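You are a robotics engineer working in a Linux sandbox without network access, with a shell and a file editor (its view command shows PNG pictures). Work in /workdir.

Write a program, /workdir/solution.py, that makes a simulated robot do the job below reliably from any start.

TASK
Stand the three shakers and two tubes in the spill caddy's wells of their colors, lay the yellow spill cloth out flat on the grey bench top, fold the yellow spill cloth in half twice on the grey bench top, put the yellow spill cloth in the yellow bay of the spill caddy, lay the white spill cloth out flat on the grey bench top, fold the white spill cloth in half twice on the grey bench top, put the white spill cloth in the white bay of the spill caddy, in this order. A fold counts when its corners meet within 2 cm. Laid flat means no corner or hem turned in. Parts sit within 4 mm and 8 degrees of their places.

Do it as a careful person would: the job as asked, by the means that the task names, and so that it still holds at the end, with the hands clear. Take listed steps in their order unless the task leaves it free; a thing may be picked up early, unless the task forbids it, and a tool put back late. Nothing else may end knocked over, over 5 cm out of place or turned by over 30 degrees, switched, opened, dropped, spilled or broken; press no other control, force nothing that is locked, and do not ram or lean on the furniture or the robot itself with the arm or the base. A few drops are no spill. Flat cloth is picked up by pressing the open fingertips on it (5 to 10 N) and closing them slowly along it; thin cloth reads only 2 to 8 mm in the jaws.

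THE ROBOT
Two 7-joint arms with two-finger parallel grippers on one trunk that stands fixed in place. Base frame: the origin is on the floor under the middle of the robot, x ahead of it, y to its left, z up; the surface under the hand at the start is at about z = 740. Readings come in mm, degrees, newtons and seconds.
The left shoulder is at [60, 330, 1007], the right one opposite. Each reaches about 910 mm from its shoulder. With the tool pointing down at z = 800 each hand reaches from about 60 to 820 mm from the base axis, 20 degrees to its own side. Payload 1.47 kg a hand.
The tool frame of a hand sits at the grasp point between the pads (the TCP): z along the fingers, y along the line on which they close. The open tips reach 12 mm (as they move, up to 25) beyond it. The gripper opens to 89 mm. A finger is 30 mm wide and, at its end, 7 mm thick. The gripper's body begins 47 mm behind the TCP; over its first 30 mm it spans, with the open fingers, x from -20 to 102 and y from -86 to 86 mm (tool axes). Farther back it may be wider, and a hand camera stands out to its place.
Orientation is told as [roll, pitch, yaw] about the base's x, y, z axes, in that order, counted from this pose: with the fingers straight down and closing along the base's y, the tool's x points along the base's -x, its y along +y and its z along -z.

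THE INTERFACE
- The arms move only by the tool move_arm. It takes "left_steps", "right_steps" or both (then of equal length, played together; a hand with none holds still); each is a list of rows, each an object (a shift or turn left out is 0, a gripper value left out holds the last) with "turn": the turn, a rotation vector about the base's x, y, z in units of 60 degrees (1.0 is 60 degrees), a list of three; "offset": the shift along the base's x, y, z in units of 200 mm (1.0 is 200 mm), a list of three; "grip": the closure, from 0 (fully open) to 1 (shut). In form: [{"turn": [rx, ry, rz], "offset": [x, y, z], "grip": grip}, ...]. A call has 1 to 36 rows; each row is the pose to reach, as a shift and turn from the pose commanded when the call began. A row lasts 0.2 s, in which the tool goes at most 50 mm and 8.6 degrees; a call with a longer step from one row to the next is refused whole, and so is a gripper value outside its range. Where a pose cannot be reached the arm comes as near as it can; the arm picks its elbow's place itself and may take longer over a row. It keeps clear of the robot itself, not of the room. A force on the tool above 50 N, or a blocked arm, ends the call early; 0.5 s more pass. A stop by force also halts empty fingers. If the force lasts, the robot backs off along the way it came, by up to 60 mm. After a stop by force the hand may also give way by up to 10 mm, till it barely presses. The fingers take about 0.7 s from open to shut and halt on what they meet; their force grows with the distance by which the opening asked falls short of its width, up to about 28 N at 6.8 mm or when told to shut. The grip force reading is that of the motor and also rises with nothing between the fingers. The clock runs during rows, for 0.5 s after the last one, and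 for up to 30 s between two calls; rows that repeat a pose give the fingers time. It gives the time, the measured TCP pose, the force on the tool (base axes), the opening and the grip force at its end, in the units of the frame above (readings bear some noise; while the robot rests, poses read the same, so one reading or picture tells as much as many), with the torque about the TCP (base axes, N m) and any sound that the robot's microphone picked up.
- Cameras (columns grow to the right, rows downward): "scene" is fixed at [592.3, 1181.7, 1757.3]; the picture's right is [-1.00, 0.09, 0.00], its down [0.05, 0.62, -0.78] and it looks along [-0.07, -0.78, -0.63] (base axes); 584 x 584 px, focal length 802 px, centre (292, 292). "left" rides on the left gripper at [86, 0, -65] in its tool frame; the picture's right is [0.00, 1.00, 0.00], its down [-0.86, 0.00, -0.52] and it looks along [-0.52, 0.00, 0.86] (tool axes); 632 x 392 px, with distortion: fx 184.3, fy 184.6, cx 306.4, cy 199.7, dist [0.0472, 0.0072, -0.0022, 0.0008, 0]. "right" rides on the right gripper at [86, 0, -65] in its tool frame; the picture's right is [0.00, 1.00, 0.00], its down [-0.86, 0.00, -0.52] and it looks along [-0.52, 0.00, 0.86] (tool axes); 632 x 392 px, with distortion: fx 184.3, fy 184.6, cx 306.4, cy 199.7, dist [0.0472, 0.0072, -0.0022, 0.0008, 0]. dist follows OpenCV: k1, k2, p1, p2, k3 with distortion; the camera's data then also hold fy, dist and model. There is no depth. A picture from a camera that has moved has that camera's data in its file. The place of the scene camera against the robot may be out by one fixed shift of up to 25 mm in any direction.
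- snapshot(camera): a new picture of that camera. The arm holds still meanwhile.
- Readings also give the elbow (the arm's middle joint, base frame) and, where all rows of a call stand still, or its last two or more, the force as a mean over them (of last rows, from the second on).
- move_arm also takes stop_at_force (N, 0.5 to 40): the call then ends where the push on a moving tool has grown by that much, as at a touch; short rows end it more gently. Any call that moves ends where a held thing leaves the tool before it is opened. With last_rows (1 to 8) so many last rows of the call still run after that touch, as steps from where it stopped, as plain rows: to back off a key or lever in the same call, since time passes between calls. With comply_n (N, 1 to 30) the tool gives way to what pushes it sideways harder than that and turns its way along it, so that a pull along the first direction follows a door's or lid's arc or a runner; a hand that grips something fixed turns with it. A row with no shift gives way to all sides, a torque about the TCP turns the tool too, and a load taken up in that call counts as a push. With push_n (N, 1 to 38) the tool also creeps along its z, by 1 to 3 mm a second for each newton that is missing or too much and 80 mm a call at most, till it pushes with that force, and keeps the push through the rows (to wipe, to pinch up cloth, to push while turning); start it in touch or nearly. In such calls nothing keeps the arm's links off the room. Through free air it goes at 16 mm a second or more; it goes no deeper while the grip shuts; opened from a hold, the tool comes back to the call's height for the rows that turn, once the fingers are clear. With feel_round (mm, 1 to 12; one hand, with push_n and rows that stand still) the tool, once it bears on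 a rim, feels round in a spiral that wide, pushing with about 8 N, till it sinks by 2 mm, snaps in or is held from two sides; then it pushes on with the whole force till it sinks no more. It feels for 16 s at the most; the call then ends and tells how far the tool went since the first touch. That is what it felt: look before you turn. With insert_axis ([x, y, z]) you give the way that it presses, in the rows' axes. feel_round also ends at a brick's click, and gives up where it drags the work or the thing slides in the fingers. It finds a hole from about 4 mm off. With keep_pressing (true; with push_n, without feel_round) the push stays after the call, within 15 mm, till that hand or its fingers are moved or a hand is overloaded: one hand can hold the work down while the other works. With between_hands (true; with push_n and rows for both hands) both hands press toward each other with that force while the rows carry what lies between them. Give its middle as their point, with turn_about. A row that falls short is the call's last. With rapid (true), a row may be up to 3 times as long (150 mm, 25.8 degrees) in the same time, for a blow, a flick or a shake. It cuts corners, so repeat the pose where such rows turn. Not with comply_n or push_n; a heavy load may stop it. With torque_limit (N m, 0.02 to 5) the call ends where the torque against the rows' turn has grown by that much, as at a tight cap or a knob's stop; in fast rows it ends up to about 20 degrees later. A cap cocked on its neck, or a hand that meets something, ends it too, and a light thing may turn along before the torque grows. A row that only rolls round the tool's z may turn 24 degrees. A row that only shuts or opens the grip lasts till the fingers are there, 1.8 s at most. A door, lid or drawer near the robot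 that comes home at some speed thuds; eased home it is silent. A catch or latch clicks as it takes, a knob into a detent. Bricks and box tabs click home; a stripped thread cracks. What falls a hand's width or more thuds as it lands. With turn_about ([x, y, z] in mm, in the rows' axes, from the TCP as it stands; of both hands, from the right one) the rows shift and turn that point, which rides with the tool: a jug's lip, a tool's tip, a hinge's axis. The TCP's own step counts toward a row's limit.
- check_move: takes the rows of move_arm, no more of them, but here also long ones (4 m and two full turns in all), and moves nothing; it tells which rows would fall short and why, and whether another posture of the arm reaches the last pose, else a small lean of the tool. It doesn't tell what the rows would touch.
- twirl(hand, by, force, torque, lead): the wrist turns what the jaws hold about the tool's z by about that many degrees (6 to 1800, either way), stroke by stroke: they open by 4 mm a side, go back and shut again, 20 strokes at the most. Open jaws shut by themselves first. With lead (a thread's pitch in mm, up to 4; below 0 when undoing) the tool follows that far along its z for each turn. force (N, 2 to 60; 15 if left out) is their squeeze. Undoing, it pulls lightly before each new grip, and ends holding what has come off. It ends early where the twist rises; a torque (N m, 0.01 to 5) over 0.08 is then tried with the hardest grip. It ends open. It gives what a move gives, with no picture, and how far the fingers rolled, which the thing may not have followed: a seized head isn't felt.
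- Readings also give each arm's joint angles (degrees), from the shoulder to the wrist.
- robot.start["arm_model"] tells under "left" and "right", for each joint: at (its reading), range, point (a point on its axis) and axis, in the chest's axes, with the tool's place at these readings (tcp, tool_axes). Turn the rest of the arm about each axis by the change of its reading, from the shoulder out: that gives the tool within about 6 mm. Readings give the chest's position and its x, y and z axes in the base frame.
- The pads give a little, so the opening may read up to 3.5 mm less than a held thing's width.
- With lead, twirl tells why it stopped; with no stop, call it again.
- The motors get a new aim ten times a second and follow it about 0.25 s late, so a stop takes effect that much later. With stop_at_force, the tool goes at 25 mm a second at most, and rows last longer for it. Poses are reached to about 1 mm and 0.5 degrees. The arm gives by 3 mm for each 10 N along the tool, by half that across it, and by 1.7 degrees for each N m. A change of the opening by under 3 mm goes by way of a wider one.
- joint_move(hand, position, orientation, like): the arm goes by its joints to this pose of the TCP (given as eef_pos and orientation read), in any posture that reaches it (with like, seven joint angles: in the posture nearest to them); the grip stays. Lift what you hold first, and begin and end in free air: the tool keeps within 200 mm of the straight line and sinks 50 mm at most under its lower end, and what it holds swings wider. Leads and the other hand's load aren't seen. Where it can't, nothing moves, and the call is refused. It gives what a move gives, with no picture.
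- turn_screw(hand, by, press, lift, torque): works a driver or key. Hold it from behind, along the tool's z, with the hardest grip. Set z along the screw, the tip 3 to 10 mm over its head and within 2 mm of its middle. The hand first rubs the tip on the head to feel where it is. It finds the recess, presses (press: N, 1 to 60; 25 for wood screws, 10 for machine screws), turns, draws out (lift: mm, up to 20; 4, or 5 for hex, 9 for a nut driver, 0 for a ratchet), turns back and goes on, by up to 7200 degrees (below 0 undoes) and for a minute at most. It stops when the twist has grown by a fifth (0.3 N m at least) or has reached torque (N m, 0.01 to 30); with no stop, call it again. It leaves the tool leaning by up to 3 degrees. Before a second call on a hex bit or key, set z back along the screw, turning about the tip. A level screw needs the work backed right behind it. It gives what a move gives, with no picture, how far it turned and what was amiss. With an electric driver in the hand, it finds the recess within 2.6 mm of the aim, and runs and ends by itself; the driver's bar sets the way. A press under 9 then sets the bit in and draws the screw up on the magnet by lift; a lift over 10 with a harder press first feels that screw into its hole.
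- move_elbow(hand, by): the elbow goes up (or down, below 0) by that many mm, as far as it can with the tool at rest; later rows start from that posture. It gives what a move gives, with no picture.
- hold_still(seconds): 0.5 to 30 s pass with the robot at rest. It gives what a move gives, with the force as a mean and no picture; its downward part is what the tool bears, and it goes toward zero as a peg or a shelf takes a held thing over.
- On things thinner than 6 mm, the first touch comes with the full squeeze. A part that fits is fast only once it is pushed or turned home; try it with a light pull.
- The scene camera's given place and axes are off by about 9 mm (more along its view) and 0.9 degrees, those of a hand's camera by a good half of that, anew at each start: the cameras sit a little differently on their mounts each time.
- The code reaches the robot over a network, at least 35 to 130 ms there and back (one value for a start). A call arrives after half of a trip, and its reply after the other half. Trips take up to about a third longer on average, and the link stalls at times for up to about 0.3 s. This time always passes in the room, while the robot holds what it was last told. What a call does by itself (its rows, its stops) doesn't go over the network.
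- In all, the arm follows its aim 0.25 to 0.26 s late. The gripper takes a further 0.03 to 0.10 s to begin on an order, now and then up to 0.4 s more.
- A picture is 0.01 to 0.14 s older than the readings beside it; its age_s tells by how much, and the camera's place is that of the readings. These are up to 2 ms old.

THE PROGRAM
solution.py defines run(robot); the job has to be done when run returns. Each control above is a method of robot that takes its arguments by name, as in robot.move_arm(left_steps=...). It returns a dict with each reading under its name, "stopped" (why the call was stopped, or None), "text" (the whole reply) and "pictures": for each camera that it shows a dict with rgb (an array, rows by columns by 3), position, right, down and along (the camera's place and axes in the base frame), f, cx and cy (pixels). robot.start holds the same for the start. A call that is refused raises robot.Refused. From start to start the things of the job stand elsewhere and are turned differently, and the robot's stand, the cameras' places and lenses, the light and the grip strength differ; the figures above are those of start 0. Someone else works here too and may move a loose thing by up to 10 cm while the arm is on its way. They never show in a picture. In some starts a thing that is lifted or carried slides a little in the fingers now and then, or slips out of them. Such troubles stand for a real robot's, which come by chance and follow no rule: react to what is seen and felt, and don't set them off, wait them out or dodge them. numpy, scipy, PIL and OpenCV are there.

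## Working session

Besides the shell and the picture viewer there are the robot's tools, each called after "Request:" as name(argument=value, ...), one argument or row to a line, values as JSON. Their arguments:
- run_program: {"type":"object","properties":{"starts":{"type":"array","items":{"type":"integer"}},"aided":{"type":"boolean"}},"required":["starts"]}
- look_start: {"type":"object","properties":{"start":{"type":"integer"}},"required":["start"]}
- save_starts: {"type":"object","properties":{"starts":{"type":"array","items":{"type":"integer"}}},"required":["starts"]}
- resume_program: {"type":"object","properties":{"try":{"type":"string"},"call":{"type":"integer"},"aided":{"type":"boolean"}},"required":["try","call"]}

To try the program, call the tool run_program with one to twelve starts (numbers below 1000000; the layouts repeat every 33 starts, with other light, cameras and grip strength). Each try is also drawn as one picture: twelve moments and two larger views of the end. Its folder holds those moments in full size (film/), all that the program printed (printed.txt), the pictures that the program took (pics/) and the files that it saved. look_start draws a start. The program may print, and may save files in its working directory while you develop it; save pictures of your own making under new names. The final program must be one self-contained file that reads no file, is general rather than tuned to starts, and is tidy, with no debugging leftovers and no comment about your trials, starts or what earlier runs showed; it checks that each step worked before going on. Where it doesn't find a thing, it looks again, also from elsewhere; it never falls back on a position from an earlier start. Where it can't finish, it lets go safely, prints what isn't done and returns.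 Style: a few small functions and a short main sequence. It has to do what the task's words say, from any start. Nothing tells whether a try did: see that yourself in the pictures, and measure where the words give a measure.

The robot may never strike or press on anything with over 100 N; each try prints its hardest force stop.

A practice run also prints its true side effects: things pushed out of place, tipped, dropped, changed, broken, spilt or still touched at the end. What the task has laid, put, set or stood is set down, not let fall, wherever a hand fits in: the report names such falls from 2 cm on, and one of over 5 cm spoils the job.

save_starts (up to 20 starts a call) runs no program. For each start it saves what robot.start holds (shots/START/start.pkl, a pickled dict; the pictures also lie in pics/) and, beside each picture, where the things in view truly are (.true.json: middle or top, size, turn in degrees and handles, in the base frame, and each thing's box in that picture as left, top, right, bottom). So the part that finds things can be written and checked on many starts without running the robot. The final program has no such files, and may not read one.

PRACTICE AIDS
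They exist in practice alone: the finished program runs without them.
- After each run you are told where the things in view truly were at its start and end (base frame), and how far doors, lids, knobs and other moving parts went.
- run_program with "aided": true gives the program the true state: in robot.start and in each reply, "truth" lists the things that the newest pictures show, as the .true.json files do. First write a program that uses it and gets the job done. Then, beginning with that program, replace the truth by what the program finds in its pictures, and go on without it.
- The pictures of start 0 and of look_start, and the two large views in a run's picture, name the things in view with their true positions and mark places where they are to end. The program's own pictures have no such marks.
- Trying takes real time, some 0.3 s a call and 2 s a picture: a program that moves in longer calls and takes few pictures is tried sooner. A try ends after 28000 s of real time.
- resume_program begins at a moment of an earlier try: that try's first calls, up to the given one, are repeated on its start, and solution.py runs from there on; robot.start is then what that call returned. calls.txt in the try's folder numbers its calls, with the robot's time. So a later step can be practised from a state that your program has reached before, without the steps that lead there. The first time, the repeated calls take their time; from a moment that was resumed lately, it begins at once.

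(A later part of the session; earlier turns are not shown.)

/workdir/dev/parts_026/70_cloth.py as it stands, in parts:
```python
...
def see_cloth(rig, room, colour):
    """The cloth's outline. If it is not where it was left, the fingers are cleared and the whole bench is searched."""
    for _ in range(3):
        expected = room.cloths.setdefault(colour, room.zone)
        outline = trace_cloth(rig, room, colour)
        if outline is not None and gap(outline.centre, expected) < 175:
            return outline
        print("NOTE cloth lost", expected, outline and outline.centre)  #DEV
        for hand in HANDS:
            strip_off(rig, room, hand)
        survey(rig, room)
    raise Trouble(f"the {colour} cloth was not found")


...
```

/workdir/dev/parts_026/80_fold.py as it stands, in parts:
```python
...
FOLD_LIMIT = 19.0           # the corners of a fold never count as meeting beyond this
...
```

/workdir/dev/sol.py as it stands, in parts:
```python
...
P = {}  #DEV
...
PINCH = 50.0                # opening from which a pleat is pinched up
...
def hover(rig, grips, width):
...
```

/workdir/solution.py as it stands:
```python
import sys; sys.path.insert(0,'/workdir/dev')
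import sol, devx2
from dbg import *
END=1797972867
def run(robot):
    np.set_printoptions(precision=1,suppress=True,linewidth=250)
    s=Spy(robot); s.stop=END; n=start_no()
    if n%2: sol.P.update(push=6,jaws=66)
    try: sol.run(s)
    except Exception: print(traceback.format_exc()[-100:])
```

```bash
cd /workdir && cat dev/parts/80_fold.py dev/parts/90_main.py
```

```text
# ---------------------------------------------------------------- folding

FINGER = 7.0                # thickness of a fingertip
STRIP_SPAN = 48.0           # how far inside its end the once folded strip is held
FOLD_LIMIT = 19.0           # the corners of a fold never count as meeting beyond this
RIGHTWARD = np.array([0.0, -1.0])


def plan_folds(room):
    """Chooses where the once folded strip is to lie and which end goes over then, for enough reach and room."""
    obstacles = room.obstacles(None)

    def ease(plan):
        middle, out = plan
        poses = [(hand, tips_at(middle + [x, 91 * SIDE[hand]], up, 90 * SIDE[hand])) for hand in HANDS for x, up in ((0, 13), (-230, 130))]
        poses += [(LEFT, tips_at(middle + 20 * HOME + 90 * out, 0, 0, -16 * out)),
                  (LEFT, tips_at(middle + 20 * HOME - 110 * out, 60, 0, 38 * out)),
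                  (RIGHT, tips_at(middle + 50 * HOME - 115 * out, 0, -45 * out[1], 14 * (out + OUT)))]
        rims = middle + [(x, y) for x in (-80, 0, 60) for y in (135 * out[1], -170 * out[1])]
        free = min(beyond_caddy(room.caddy, rims).min(), *(room.clearance(p, PINCH, obstacles) for _, p in poses))
        return min(22, free, *(slack(hand, p) for hand, p in poses)) - gap(middle, room.zone + 100 * OUT) / 8 - 2 * out[1]

    plans = [(room.zone + shift, out) for shift in itertools.product((70, 100), range(-60, 61, 15)) for out in (RIGHTWARD, -RIGHTWARD)]
    room.strip, room.free_end = max(plans, key=ease)
    P["ease"] = ease((room.strip, room.free_end)) + gap(room.strip, room.zone + 100 * OUT) / 8 + 2 * room.free_end[1]  #DEV


def unroll(rig):
    """Pins the trailed cloth with the rear fingers, lets the held crease fall forward, and strokes it flat."""
    thickness = max(10, *(rig.opening(hand) for hand in HANDS))
    rig.move({hand: raised(rig.aim[hand], -20) for hand in HANDS}, step=4, stop_at_force=3)
    rig.fingers(HANDS, [0, 0, 0], push_n=5)
    rig.fingers(HANDS, [0, *np.linspace(thickness, PINCH, 6)[1:], PINCH, PINCH], keeping_still(HOME, thickness), push_n=5)
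    rig.move({hand: [raised(rig.aim[hand], 5), rig.aim[hand] + [40, 0, 5, 0, 0, 0]] for hand in HANDS}, step=6)
    withdraw(rig, HANDS)


def first_fold(rig, room, colour, outline):
    """Pinches a ridge along the sheet's middle line, lifts it till both halves hang, and trails them down.

    The jaws stand a little askew. That gives the lower half a lead, which it uses up on the outside of the second fold.
    """
    corners = np.array([corner.place for corner in outline.corners])
    middles = (corners + np.roll(corners, 1, 0)) / 2
    line = max(middles - np.roll(middles, 2, 0), key=lambda v: v[1])
    reach = np.linalg.norm(line) / 2 - 34
    grips, ways = {}, {}
    for hand in HANDS:
        spot = corners.mean(0) + SIDE[hand] * reach * unit(line) + 2.5 * perp(unit(line))
        grips[hand] = tips_at(spot, LAYER, wrist_turn(hand, spot, heading(SIDE[hand] * line) - 10 * room.free_end[1]))
        end = tips_at(room.strip + [0, SIDE[hand] * reach], 13, 90 * SIDE[hand])
        ways[hand] = trail(end, OUT, ((230, 114), (215, 80), (102, 64), (30, 16), (0, 0)))
    if pinch(rig, grips):
        room.cloths[colour] = room.strip
        lift = {hand: [raised(p, 125), raised(ways[hand][0], 12)] for hand, p in grips.items()}
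        if rig.move(lift, step=20, settle=2) and rig.move(ways, step=20) and holding(rig, HANDS):
            unroll(rig)
        else:
            release(rig, HANDS, 36, HOME)


def straddle(hold, out, height, drop, turn):
    """The stance with one fingertip on `hold` at that height, and the other one farther `out`, lower by `drop`."""
    def stance(opening):
        span = max(opening, 2.4 * abs(drop), 10) + FINGER
        tilt = math.degrees(math.asin(drop / span))
        return tips_at(hold + out * (span - FINGER) / 2, height - drop * (1 - FINGER / span) / 2, turn, -tilt * out)
    return stance


def press_evenly(rig, hand, hold, out, height, turn, jaws):
    """Sets both fingertips down and tilts the hand till they share the push; returns the stance that does so."""
    drop = height + 1
    stance = straddle(hold, out, height, drop, turn)
    rig.move({hand: raised(stance(jaws), 24)}, step=25, settle=2, opening=jaws)
    idle_force, idle_moment = rig.force(hand), rig.moment(hand)
    rig.move({hand: raised(stance(jaws), -3)}, step=6, stop_at_force=5)
    rig.fingers([hand], [jaws] * 4, push_n=10)
    for _ in range(3):
        push = rig.force(hand) - idle_force
        moment = 1000 * (rig.moment(hand) - idle_moment) - np.cross(TIP * tool_axes(rig.pose[hand])[:, 2], push)
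        share = np.clip(moment[:2] @ -perp(out) / max(push[2], 3) / (jaws + FINGER) * 2, -1, 1)
        print(f"share {share:.2f} drop {drop:.1f} z {rig.pose[hand][2] - stance(jaws)[2]:.1f}", push)  #DEV
        if abs(share) < 0.55:
            break
        drop -= 1.2 * share
        level = straddle(hold, out, height, drop, turn)
        rig.play({hand: [rig.aim[hand] + level(jaws) - stance(jaws)] * 5}, [jaws] * 5, push_n=10)
        stance = level
    return stance


def pinch_rim(rig, hand, rim, out, span, layers, turn):
    """Holds the cloth down `span` inside its rim, and gathers all its layers up with the other finger."""
    jaws = span + FINGER
    hover(rig, {hand: tips_at(rim + (jaws / 2 - span) * out, 0, turn)}, jaws)
    stance = press_evenly(rig, hand, rim - span * out, out, layers * LAYER, turn, jaws)
    rig.fingers([hand], [jaws, *np.linspace(jaws, 0, 11)[1:], 0, 0], stance, push_n=10)
    if rig.opening(hand) > 19:
        rig.fingers([hand], [0])
    print("RIM", span, layers, rig.opening(hand), rig.reply[hand + "_grip_force"])  #DEV
    return holding(rig, [hand])


def outer_corner(points, end, hem):
    """Where the farthest reach of the points one way meets their farthest reach the other way, close to that corner."""
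    near = points[np.linalg.norm(points - points[np.argmax(points @ (end + hem))], axis=1) < 30]
    return (near @ end).max() * end + (near @ hem).max() * hem


def second_fold(rig, room, colour, strip):
    """Takes the strip by one end and turns it over onto the other."""
    out, hem = strip.side(room.free_end), strip.side(HOME)
    near, far = (outer_corner(strip.points, way, hem) - 52 * hem for way in (out, -out))
    rim = strip.rim(near - 40 * out, out)
    lead = np.clip(1.3 * (strip.box()[2] - SHEET - 1), 3, 13)
    start, goal = rim - (STRIP_SPAN - 5) * out, far + (STRIP_SPAN + 5 - lead) * out
    turn = min((wrist_turn(LEFT, rim, heading(way)) for way in (hem, -hem)), key=lambda turn: abs(turn - bearing(LEFT, rim)))
    if pinch_rim(rig, LEFT, rim, out, STRIP_SPAN, 2, turn):
        room.cloths[colour] = far + 35 * out - 10 * hem
        arc = ((0.03, 28, -8), (0.23, 58, 6), (0.5, 68, 19), (0.8, 55, 30), (1, 26, 38))
        rig.move({LEFT: [tips_at(start + along * (goal - start), up, turn, lean * out) for along, up, lean in arc]}, step=14, settle=2)
    release(rig, [LEFT], 42, 0.79 * out)


def close_look(rig, room, xy, direction):
    """A picture from low over xy, with the camera on that side of the hand if there is reach and room."""
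    obstacles = room.obstacles(None)
    choices = (camera_over(xy, BENCH + height, wrist_turn(RIGHT, xy, direction + swing), lean)
               for height in (170, 205, 245) for lean in (17, 30, 42) for swing in (0, 90, -90, 180))
    p = max(choices, key=lambda p: min(way_slack(RIGHT, [p, at_height(p, 930)]), room.clearance(p, FULL_OPEN, obstacles), 12))
    travel(rig, RIGHT, [at_height(p, 930), p], opening=FULL_OPEN)
    return rig.look(RIGHT)


def corner_sides(outline, out):
    """The outward directions of the two sides that meet in the corner toward `out`, anticlockwise."""
    return np.array([outline.side(towards(heading(out) + half)) for half in (-45, 45)])


def shortfall(rig, room, outline, out, level):
    """By how much the uppermost layer ends short of both sides of the corner toward `out`, in a close picture.

    It ends where the shade first falls off, going outward; `level` is the stack's middle height.
    """
    sides = corner_sides(outline, out)
    corner = outer_corner(outline.points, *sides)
    view = close_look(rig, room, corner + 25 * sides.sum(axis=0), heading(sides.sum(axis=0)))
    local = Grid((-64, -64), (26, 26), 0.6).xy
    rgb, seen = view.sample(np.dstack([corner + local @ sides, np.full(local.shape[:2], level)]))
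    logs = np.log(cv2.GaussianBlur(rgb, (0, 0), 2.2))
    tint = logs - logs.mean(axis=-1, keepdims=True)
    own, ground = (np.median(tint[abs(local.max(axis=-1) - ring) < 8], axis=0) for ring in (-40, 16))
    cloth = biggest_blob(ndimage.binary_opening(seen & ((tint - (own + ground) / 2) @ (own - ground) > 0), np.ones((7, 7))))
    top = cloth.copy()
    for axis, blur in enumerate(((1.2, 3.5), (3.5, 1.2))):
        shade = ndimage.gaussian_filter(np.log(rgb[..., :2].mean(axis=-1)), blur)
        top &= ~np.maximum.accumulate(ndimage.correlate1d(shade, [1, 0, 0, 0, 0, -1, 0], axis) > 0.07, axis)
    cells = local[biggest_blob(ndimage.binary_opening(top, np.ones((11, 11))))]
    if not len(cells):
        return np.full(2, math.inf)
    short = outer_corner(local[cloth], *np.eye(2)) - cells[np.argmax(cells.sum(axis=1))]
    P["close"](rgb, outline, outer_corner(local[cloth], *np.eye(2)), short)  #DEV
    return np.maximum(short - 5.5, 0)


def has_size(outline, length, width):
    """Whether the outline is about a rectangle with its sides within those limits."""
    _, _, long, short = outline.box()
    return length[0] < long < length[1] and width[0] < short < width[1] and outline.area > 0.86 * long * short


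def is_strip(outline):
    return has_size(outline, (244, 266), (118, 136))


def make_strip(rig, room, colour):
    """Lays the cloth out flat and folds it in half, over again till its corners meet."""
    for attempt in itertools.count():
        first_fold(rig, room, colour, flatten(rig, room, colour, misfolded=attempt > 0))
        P["tag"] = "fold1"  #DEV
        strip = see_cloth(rig, room, colour)
        if is_strip(strip) and all(np.linalg.norm(shortfall(rig, room, strip, HOME + way, BENCH + 6)) < 12
                                   for way in (-room.free_end, room.free_end)):
            return strip


# ---------------------------------------------------------------- the twice folded pack

PACK_SPAN = 62.0            # how far inside its open corner a pack is held
PACK_RELEASE = 50.0         # opening at which it is let go
OVERHANG = 8.0              # it is laid this far toward that corner, so that it covers the bay's label there
SHEAR = np.array([-0.06, 0.06])     # growth of its shortfall for each degree that it is turned while it hangs
FLIPS = (90, -90)           # turns from the way of the open corner to the camera side of the hand that holds it
Pack = collections.namedtuple("Pack", "middle tip out depth short")     # `out` points to the open corner, at `tip`
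Laying = collections.namedtuple("Laying", "cost flip out way")


def measure_pack(rig, room, outline, out):
    """The pack with that outline and its open corner roughly toward `out`; None if it is no pack."""
    if not has_size(outline, (124, 150), (120, 142)):
        return None
    sides = corner_sides(outline, out)
    out = unit(sides.sum(axis=0))
    return Pack(outline.box()[0], outline.rim(outer_corner(outline.points, *sides) - 40 * out, out), out,
                np.ptp(outline.points @ out), shortfall(rig, room, outline, out, BENCH + 8))


def turned(pack, angle):
    out = towards(heading(pack.out) + angle)
    return pack._replace(out=out, tip=pack.middle + gap(pack.tip, pack.middle) * out)


def lifting_way(pack, flip):
    """The way from the grip on a pack's open corner up to where it hangs free."""
    turn = wrist_turn(RIGHT, pack.tip, heading(pack.out) + flip)
    profile = ((-12, 0, 19), (2, 45, 0), (37, pack.depth - PACK_SPAN + 30, 0))
    return [tips_at(pack.tip - (PACK_SPAN + back) * pack.out, up, turn, -tilt * pack.out) for back, up, tilt in profile]


def hardship(room, hand, way):
    """A cost that is least where the hand has reach and room on its way with a pack."""
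    spare, obstacles = way_slack(hand, way), room.obstacles(None)
    free = min(room.clearance(p, PACK_RELEASE if p[2] < RIM + 20 else 20, obstacles) for p in way)
    return max(-spare, 0) + 50 * (free < 1) - min(spare, 20) / 20 - min(free, 10) / 10


def best_laying(room, pack, flip, middle, level, out):
    """The handiest way to lay the hanging pack about that middle, with its open corner toward `out`."""
    hang, ahead, options = pack.depth - PACK_SPAN, towards(bearing(RIGHT, middle)), []
    start, turn = middle + (OVERHANG - pack.depth / 2) * out, wrist_turn(RIGHT, middle, heading(out) + flip)
    profile = ((0, hang + 26, 0), (0, hang - 2, 0), (27, hang - 12, 5), (hang - 14, 38, 15), (hang + 8, 14, 15))
    for lean in (0, 10, 20, 30, 40):
        way = [tips_at(start + along * out, level - BENCH + up, turn, lean * ahead - tilt * out) for along, up, tilt in profile]
        awkward = lean * (0.2 + abs(ahead @ perp(out)) + max(ahead @ out, 0)) / 10
        opened = way[-1] + [*(18 * out), 0, 0, 0, 0]
        options.append(Laying(awkward + hardship(room, RIGHT, [at_height(way[0], TRAVEL), *way, opened]), flip, out, way))
    return min(options, key=lambda laying: laying.cost)


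def cheapest(room, pack, layings):
    """That one of the layings which is best with the lifting and the shear counted in, and its whole cost."""
    lifts = {flip: lifting_way(pack, flip) for flip in FLIPS}
    costs = {flip: hardship(room, RIGHT, way) for flip, way in lifts.items()}

    def whole(laying):
        swing = laying.way[0][3] - lifts[laying.flip][0][3]
        return laying.cost + costs[laying.flip] + np.linalg.norm(pack.short + swing * SHEAR) / 3 + abs(swing) / 100

    return min((laying._replace(cost=whole(laying)) for laying in layings), key=lambda laying: laying.cost)


def lift_pack(rig, pack, laying, height):
    """Lifts the pack by its open corner and carries it, at that height, to where the laying begins."""
    grip, *way = lifting_way(pack, laying.flip)
    top = pose(way[-1][:2] - (height - way[-1][2]) * towards(bearing(RIGHT, way[-1])) / 2, height, grip[3])
    return (pinch_rim(rig, RIGHT, pack.tip, pack.out, PACK_SPAN, 4, grip[3]) and rig.move({RIGHT: way}, step=14, settle=3)
            and rig.move({RIGHT: [top, at_height(laying.way[0], height)]}, step=28, settle=2))


def even_out(rig, room, pack):
    """Hangs the pack up and lays it down again, turned so that its layers draw together; returns its new `out`."""
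    laying = cheapest(room, pack, [best_laying(room, pack, flip, pack.middle - 5 * pack.out, BENCH, turned(pack, angle).out)
                                   for flip in FLIPS for angle in (0, -50, 50, -100, 100)])
    print(f"EVEN swing {laying.way[0][3] - lifting_way(pack, laying.flip)[0][3]:.0f}")  #DEV
    lifted = lift_pack(rig, pack, laying, laying.way[0][2] + 18)
    if lifted:
        rig.move({RIGHT: laying.way}, step=14)
    release(rig, [RIGHT], PACK_RELEASE, -laying.out)
    return laying.out if lifted else pack.out


def spin(rig, room, pack, angle):
    """Turns the pack as it lies, under lightly pressing fingertips, which does not shear it; returns its new `out`."""
    strokes = [(hand, [tips_at(pack.middle, 3 * LAYER, bearing(hand, pack.middle) + aside + share * angle)
                       for share in np.linspace(-0.5, 0.5, 7)]) for hand in (RIGHT, LEFT) for aside in (0, -60, 60)]
    hand, way = min(strokes, key=lambda stroke: hardship(room, *stroke))
    hover(rig, {hand: way[0]}, P.get("jaws", PINCH))
    rig.move({hand: raised(way[0], 26)}, step=25, settle=1)
    rig.move({hand: way[0]}, step=6, stop_at_force=3)
    print("SPIN", angle, hand, hardship(room, hand, way))  #DEV
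    rig.move({hand: at_height(way[-1], rig.aim[hand][2])}, settle=1, push_n=P.get("push", 4))
    withdraw(rig, [hand])
    return turned(pack, angle).out


# ---------------------------------------------------------------- stowing

def bay_middle(room, colour):
    return on_caddy(room.caddy, BAYS[colour], FLOOR)[:2]


def bay_layings(room, colour, pack, flips=FLIPS):
    return [best_laying(room, pack, flip, bay_middle(room, colour), FLOOR, towards(room.caddy[2] + diagonal))
            for flip in flips for diagonal in (45, 135, 225, 315)]


def spin_for_bay(room, colour, pack):
    """The angle by which the pack is best turned on the bench, so that it need hardly turn on its way to the bay."""
    layings = bay_layings(room, colour, pack)
    return min(range(-200, 201, 20), key=lambda angle: cheapest(room, turned(pack, angle), layings).cost + bool(angle) + abs(angle) / 300)


def make_pack(rig, room, colour, strip, tolerance):
    """Folds the strip in half and readies it for its bay; returns the pack if its corners meet, else None."""
    for _ in range(3):
        second_fold(rig, room, colour, strip)
        P["tag"] = "fold2"  #DEV
        strip = see_cloth(rig, room, colour)
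        if not is_strip(strip):
            break
    pack = measure_pack(rig, room, strip, HOME - room.free_end)
    for hopeless in (32, 26, 22, 20, FOLD_LIMIT, FOLD_LIMIT):
        if pack is None or np.linalg.norm(pack.short) >= hopeless:
            break
        if np.linalg.norm(pack.short) >= tolerance:
            P["tag"] = "even"  #DEV
            out = even_out(rig, room, pack)
        elif angle := spin_for_bay(room, colour, pack):
            P["tag"] = "spin"  #DEV
            out, tolerance = spin(rig, room, pack, angle), min(tolerance + 2, FOLD_LIMIT)
        else:
            return pack
        pack = measure_pack(rig, room, see_cloth(rig, room, colour), out)
        pack is None or print(f"OFF {wrap(heading(pack.out) - heading(out)):.0f}")  #DEV
    return None


def stow(rig, room, colour, pack):
    """Lays the pack into its bay; returns the way its open corner points there, or None if it did not get there."""
    laying = cheapest(room, pack, bay_layings(room, colour, pack))
    if not lift_pack(rig, pack, laying, TRAVEL):
        return release(rig, [RIGHT], PACK_RELEASE, -pack.out)
    if not caddy_in_place(room, rig.look(RIGHT)):
        print("CADDY MOVED?")  #DEV
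        find_caddy(rig, room, room.caddy[:2])
    laying = cheapest(room, pack, bay_layings(room, colour, pack, [laying.flip]))
    print("bay", laying.flip, f"cost {laying.cost:.1f} quarter {wrap(heading(laying.out) - room.caddy[2]):.0f} swing {laying.way[0][3] - lifting_way(pack, laying.flip)[0][3]:.0f}", laying.way[0])  #DEV
    rig.move({RIGHT: [at_height(laying.way[0], TRAVEL), *laying.way]}, step=14)
    release(rig, [RIGHT], PACK_RELEASE, -laying.out)
    return laying.out


def cloth_on_caddy(rig, room, colour, spot):
    """A raster over the caddy, and its cells that show that cloth or the bay's label of the same colour."""
    view, grid = look_at(rig, RIGHT, spot, 1030), Grid.around(room.caddy, 230, 1.5)
    rgb, seen = view.sample(grid.at(FLOOR + 10))
    rgb = cv2.GaussianBlur(rgb, (0, 0), 0.8)
    mask = coloured(rgb, colour) if colour in HUES else hue_and_saturation(rgb)[1] < 0.22
    mask &= seen & (beyond_caddy(room.caddy, grid.xy) < -3) & (in_caddy_axes(room.caddy, grid.xy)[..., 0] < 66)
    P["bay"](view, room, colour, grid, mask)  #DEV
    return grid, ndimage.binary_opening(ndimage.binary_fill_holes(mask), np.ones((5, 5)))


def lies_in_bay(rig, room, colour, out, tolerance):
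    """Whether the cloth lies within its bay and still folded, with its open corner toward `out`."""
    grid, mask = cloth_on_caddy(rig, room, colour, bay_middle(room, colour))
    if not mask.any():
        return False
    outline = Outline(biggest_blob(mask), grid)
    inside = abs(in_caddy_axes(room.caddy, outline.points) - BAYS[colour]).max() < 94
    P["tag"] = "bay"; print("INBAY", inside, outline.box(), outline.area ** .5)  #DEV
    return (inside and has_size(outline, (124, 165), (118, 150))
            and np.linalg.norm(shortfall(rig, room, outline, out, FLOOR + 8)) < tolerance)


def fetch_back(rig, room, colour, surely_there):
    """Takes the cloth back to the lane if any of it lies in or on the caddy."""
    for _ in range(4):
        grid, mask = cloth_on_caddy(rig, room, colour, on_caddy(room.caddy, (-30, 0), RIM)[:2])
        from_bays = {name: abs(in_caddy_axes(room.caddy, grid.xy) - bay).max(axis=-1) for name, bay in BAYS.items()}
        off_label = from_bays[colour] - LABEL_HALF
        in_sight = ndimage.binary_opening(mask & (off_label > 1), iterations=2).sum() * grid.step ** 2 > 500
        if not (in_sight or surely_there and mask.any()):
            return
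        depth = ndimage.distance_transform_edt(mask) * grid.step
        heights = np.where(np.minimum(*from_bays.values()) < 62, FLOOR + 8, RIM + 6) - BENCH
        cells = room.chance.permutation(np.argwhere(depth >= min(24, 0.7 * depth.max())))[:25]
        spots = [(-min(off_label[i, j], 20) / 20, grid.xy[i, j], heights[i, j], bearing(RIGHT, grid.xy[i, j])) for i, j in cells]
        if drag_out(rig, room, spots):
            surely_there, room.cloths[colour] = False, room.zone


def fold_and_stow(rig, room, colour, tolerance):
    """One attempt at the three steps for a cloth; tells whether it then lies folded in its bay."""
    choose_zone(room, colour)
    plan_folds(room)
    print("zone", colour, room.zone, room.strip, room.free_end); P["tag"] = "first"  #DEV
    pack = make_pack(rig, room, colour, make_strip(rig, room, colour), tolerance)
    out = None if pack is None else stow(rig, room, colour, pack)
    if out is not None and lies_in_bay(rig, room, colour, out, min(tolerance + 2, FOLD_LIMIT)):
        print("STOWED", colour)  #DEV
        return True
    if pack is not None:
        fetch_back(rig, room, colour, surely_there=out is not None)
    return False


def put_away(rig, room, colour):
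    """Lays a cloth out, folds it twice and stows it; starts over, a little less strictly, where a step has not worked."""
    tolerance = 15.0
    for setbacks in itertools.count():
        try:
            survey(rig, room)
            if setbacks:
                fetch_back(rig, room, colour, surely_there=False)
            while not fold_and_stow(rig, room, colour, tolerance):
                tolerance = min(tolerance + 0.6, FOLD_LIMIT - 1)
            return
        except (Trouble, rig.robot.Refused):
            import traceback; print("NOTE setback", traceback.format_exc())  #DEV
            if setbacks == 3 or not rig.has_time():
                raise
            clear_hands(rig, room)


# ---------------------------------------------------------------- the job

def check_bottles(rig, room):
    """Looks at all wells once more, and stocks again any that has lost its bottle."""
    for colour in BOTTLES:
        if not is_seated(room, look_at(rig, RIGHT, room.well(colour), 1030), colour):
            room.seated.discard(colour)
            room.bottles[colour] = None
    stock_bottles(rig, room)


def clear_hands(rig, room):
    """Sets down whatever a hand still holds, and takes both hands away."""
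    for hand in HANDS:
        if 1.2 < rig.opening(hand) < 45 and rig.reply[hand + "_grip_force"] > 3:
            if room.caddy is not None and beyond_caddy(room.caddy, rig.aim[hand][:2]) < 80:
                choose_zone(room, "white")
                travel(rig, hand, [at_height(rig.aim[hand], CARRY), pose(room.zone, CARRY, *rig.aim[hand][3:4], rig.aim[hand][4:])])
            rig.move({hand: at_height(rig.aim[hand], BENCH + 30)}, step=12, stop_at_force=4)
            let_go(rig, hand, FULL_OPEN)
    rise(rig)
    rig.move(PARKED, opening=FULL_OPEN)


def run(robot):
    rig, room = Rig(robot), Room()
    to_do = ["the shakers and tubes", *(f"the {colour} cloth" for colour in BAYS)]
    try:
        first_survey(rig, room)
        print('bench', room.low, room.high, 'caddy', room.caddy, 'mount', rig.mount[RIGHT])  #DEV
        stock_bottles(rig, room)
        to_do.pop(0)
        for colour in BAYS:
            put_away(rig, room, colour)
            to_do.pop(0)
        to_do.append("the last check of the shakers and tubes")
        check_bottles(rig, room)
        print("ALL DONE")  #DEV
    except Exception as trouble:
        import traceback; print(traceback.format_exc())  #DEV
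        print(f"Stopped, because {trouble}. Not done: {', '.join(to_do)}.")
    finally:
        clear_hands(rig, room)
```

```bash
cd /workdir && python3 - <<'E'
import re
p='dev/parts/80_fold.py'
s=open(p).read()
s=s.replace('hover(rig, {hand: way[0]}, P.get("jaws", PINCH))','hover(rig, {hand: way[0]}, PINCH)')
s=s.replace('push_n=P.get("push", 4))','push_n=5)')
s=s.replace('min(tolerance + 2, FOLD_LIMIT)):\n        print("STOWED"','min(tolerance + 1, FOLD_LIMIT)):\n        print("STOWED"')
s=s.replace('    tolerance = 15.0\n','    tolerance = 14.5\n')
open(p,'w').write(s)
E
diff -r dev/parts dev/parts_026; sh dev/build.sh; grep -v '#DEV' dev/sol.py > /tmp/final.py; wc -l /tmp/final.py; grep -n 'P\[\|P\.get\|print(' /tmp/final.py; python3 -m pyflakes /tmp/final.py 2>&1 | head; python3 -c "import ast;ast.parse(open('/tmp/final.py').read())"; cat dev/wrapper.py; cat dev/finals.py; ls runs/026_start330 runs/026_start330/pics | head -60
```

```text
diff -r dev/parts/80_fold.py dev/parts_026/80_fold.py
278c278
<     hover(rig, {hand: way[0]}, PINCH)
---
>     hover(rig, {hand: way[0]}, P.get("jaws", PINCH))
282c282
<     rig.move({hand: at_height(way[-1], rig.aim[hand][2])}, settle=1, push_n=5)
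---
>     rig.move({hand: at_height(way[-1], rig.aim[hand][2])}, settle=1, push_n=P.get("push", 4))
391c391
<     if out is not None and lies_in_bay(rig, room, colour, out, min(tolerance + 1, FOLD_LIMIT)):
---
>     if out is not None and lies_in_bay(rig, room, colour, out, min(tolerance + 2, FOLD_LIMIT)):
401c401
<     tolerance = 14.5
---
>     tolerance = 15.0
1830 /tmp/final.py
1828:        print(f"Stopped, because {trouble}. Not done: {', '.join(to_do)}.")
python3.13: No module named pyflakes
import sys; sys.path.insert(0,'/workdir/dev')
import sol, devx2
from dbg import *
END=0
def run(robot):
    np.set_printoptions(precision=1,suppress=True,linewidth=250)
    s=Spy(robot); s.stop=END; n=start_no()
    if n%2: sol.P.update(push=6,jaws=66)
    try: sol.run(s)
    except Exception: print(traceback.format_exc()[-100:])
"""finals.py run : overview + close-up of each accepted stow"""
import sys,glob,re,cv2,numpy as np
cells=[]
for d in sorted(glob.glob(f'/workdir/runs/{sys.argv[1]}_start*')):
    S=sorted(glob.glob(d+'/s_*.png'),key=lambda f:int(re.search(r's_(\d+)',f.split('/')[-1])[1])); B=[i for i,f in enumerate(S) if f.endswith('_bay.png')]; k=-1
    for l in open(d+'/log.txt'):
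        if l.startswith('GAP bay'): k+=1
        if l.startswith('STOWED'):
            o=cv2.resize(cv2.imread(S[B[k]-1]),(200,200)); c=cv2.resize(cv2.imread(S[B[k]]),(200,200),interpolation=cv2.INTER_CUBIC)
            cv2.putText(o,d[-3:],(2,12),0,.45,(255,255,255),1); cells.append(np.vstack([o,c]))
W=8; cells+=[0*cells[0]]*(-len(cells)%W)
cv2.imwrite('/workdir/dev/view/a.png',np.vstack([np.hstack(cells[i:i+W]) for i in range(0,len(cells),W)]))
runs/026_start330:
calls.txt
film
film.png
log.txt
o_00_yellow.png
o_01_yellow.png
o_02_yellow.png
o_03_yellow.png
o_04_yellow.png
o_05_yellow.png
o_06_white.png
o_07_white.png
o_08_white.png
o_09_white.png
o_10_white.png
o_11_white.png
o_12_white.png
o_13_white.png
o_14_white.png
o_15_white.png
o_16_white.png
o_17_white.png
o_18_white.png
pics
printed.txt
s_00_fold1.png
s_01_fold1.png
s_02_fold2.png
s_03_spin.png
s_04_view.png
s_05_bay.png
s_06_fold1.png
s_07_fold1.png
s_08_fold2.png
s_09_spin.png
s_10_even.png
s_11_even.png
s_12_view.png
s_13_bay.png
solution.py

runs/026_start330/pics:
000_left.json
000_left.png
000_right.json
000_right.png
000_scene.json
000_scene.png
006_left.json
006_left.png
007_right.json
007_right.png
009_left.json
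009_left.png
010_right.json
010_right.png
013_left.json
013_left.png
014_right.json
```

```bash
cd /workdir && sed -i 's/settle=1, push_n=5)/settle=1, push_n=4)/' dev/parts/80_fold.py && sed -i 's/        if outline is not None and gap(outline.centre, expected) < 175:/        if outline is not None and gap(outline.centre, expected) < 175:/' dev/parts/70_cloth.py && cat > dev/final.sh <<'E'
#!/bin/sh
# builds the self-contained file
cd /workdir; sh dev/build.sh
grep -v '#DEV' dev/sol.py | python3 -c "
import sys,re
s=sys.stdin.read()
s=re.sub(r'\n+(# -{20,})', r'\n\n\n\1', s)
s=re.sub(r'\n{4,}', '\n\n\n', s)
sys.stdout.write(s.rstrip()+'\n')" > dev/final.py
python3 dev/lint.py dev/final.py
E
cat > dev/lint.py <<'E'
import ast,sys,builtins,symtable,collections
src=open(sys.argv[1]).read(); tree=ast.parse(src)
top=symtable.symtable(src,'f','exec')
defined={s.get_name() for s in top.get_symbols() if s.is_assigned() or s.is_imported() or s.is_namespace()}
loads=collections.Counter(n.id for n in ast.walk(tree) if isinstance(n,ast.Name) and isinstance(n.ctx,ast.Load))
attrs=collections.Counter(n.attr for n in ast.walk(tree) if isinstance(n,ast.Attribute) and isinstance(n.ctx,ast.Load))
print('unused globals',[d for d in defined if not loads[d]])
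def walk(t):
    for s in t.get_symbols():
        if s.is_global() and s.is_referenced() and s.get_name() not in defined and not hasattr(builtins,s.get_name()): print('UNDEFINED',t.get_name(),s.get_name())
    for c in t.get_children(): walk(c)
walk(top)
for f in ast.walk(tree):
    if isinstance(f,ast.FunctionDef):
        L={n.id for n in ast.walk(f) if isinstance(n,ast.Name) and isinstance(n.ctx,ast.Load)}
        S={n.id for n in ast.walk(f) if isinstance(n,ast.Name) and isinstance(n.ctx,ast.Store)}|{a.arg for a in f.args.args}
        u=S-L-{'_','self'}
        if u: print('unused local',f.name,u)
    if isinstance(f,ast.ClassDef):
        for m in f.body:
            if isinstance(m,ast.FunctionDef) and not m.name.startswith('__') and not attrs[m.name]: print('unused method',f.name,m.name)
print('lines',src.count('\n'),'longest',max(map(len,src.split('\n'))))
E
sh dev/final.sh; grep -n -i 'run 0\|start [0-9]\|trial\|debug\|TODO\|truth' dev/final.py
```

```text
unused globals []
lines 1831 longest 146
```

```bash
cd /workdir && cp dev/final.py solution.py && cp -r dev/parts dev/parts_027 && cp dev/final.py dev/final_027.py
```

```text
(no output)
```

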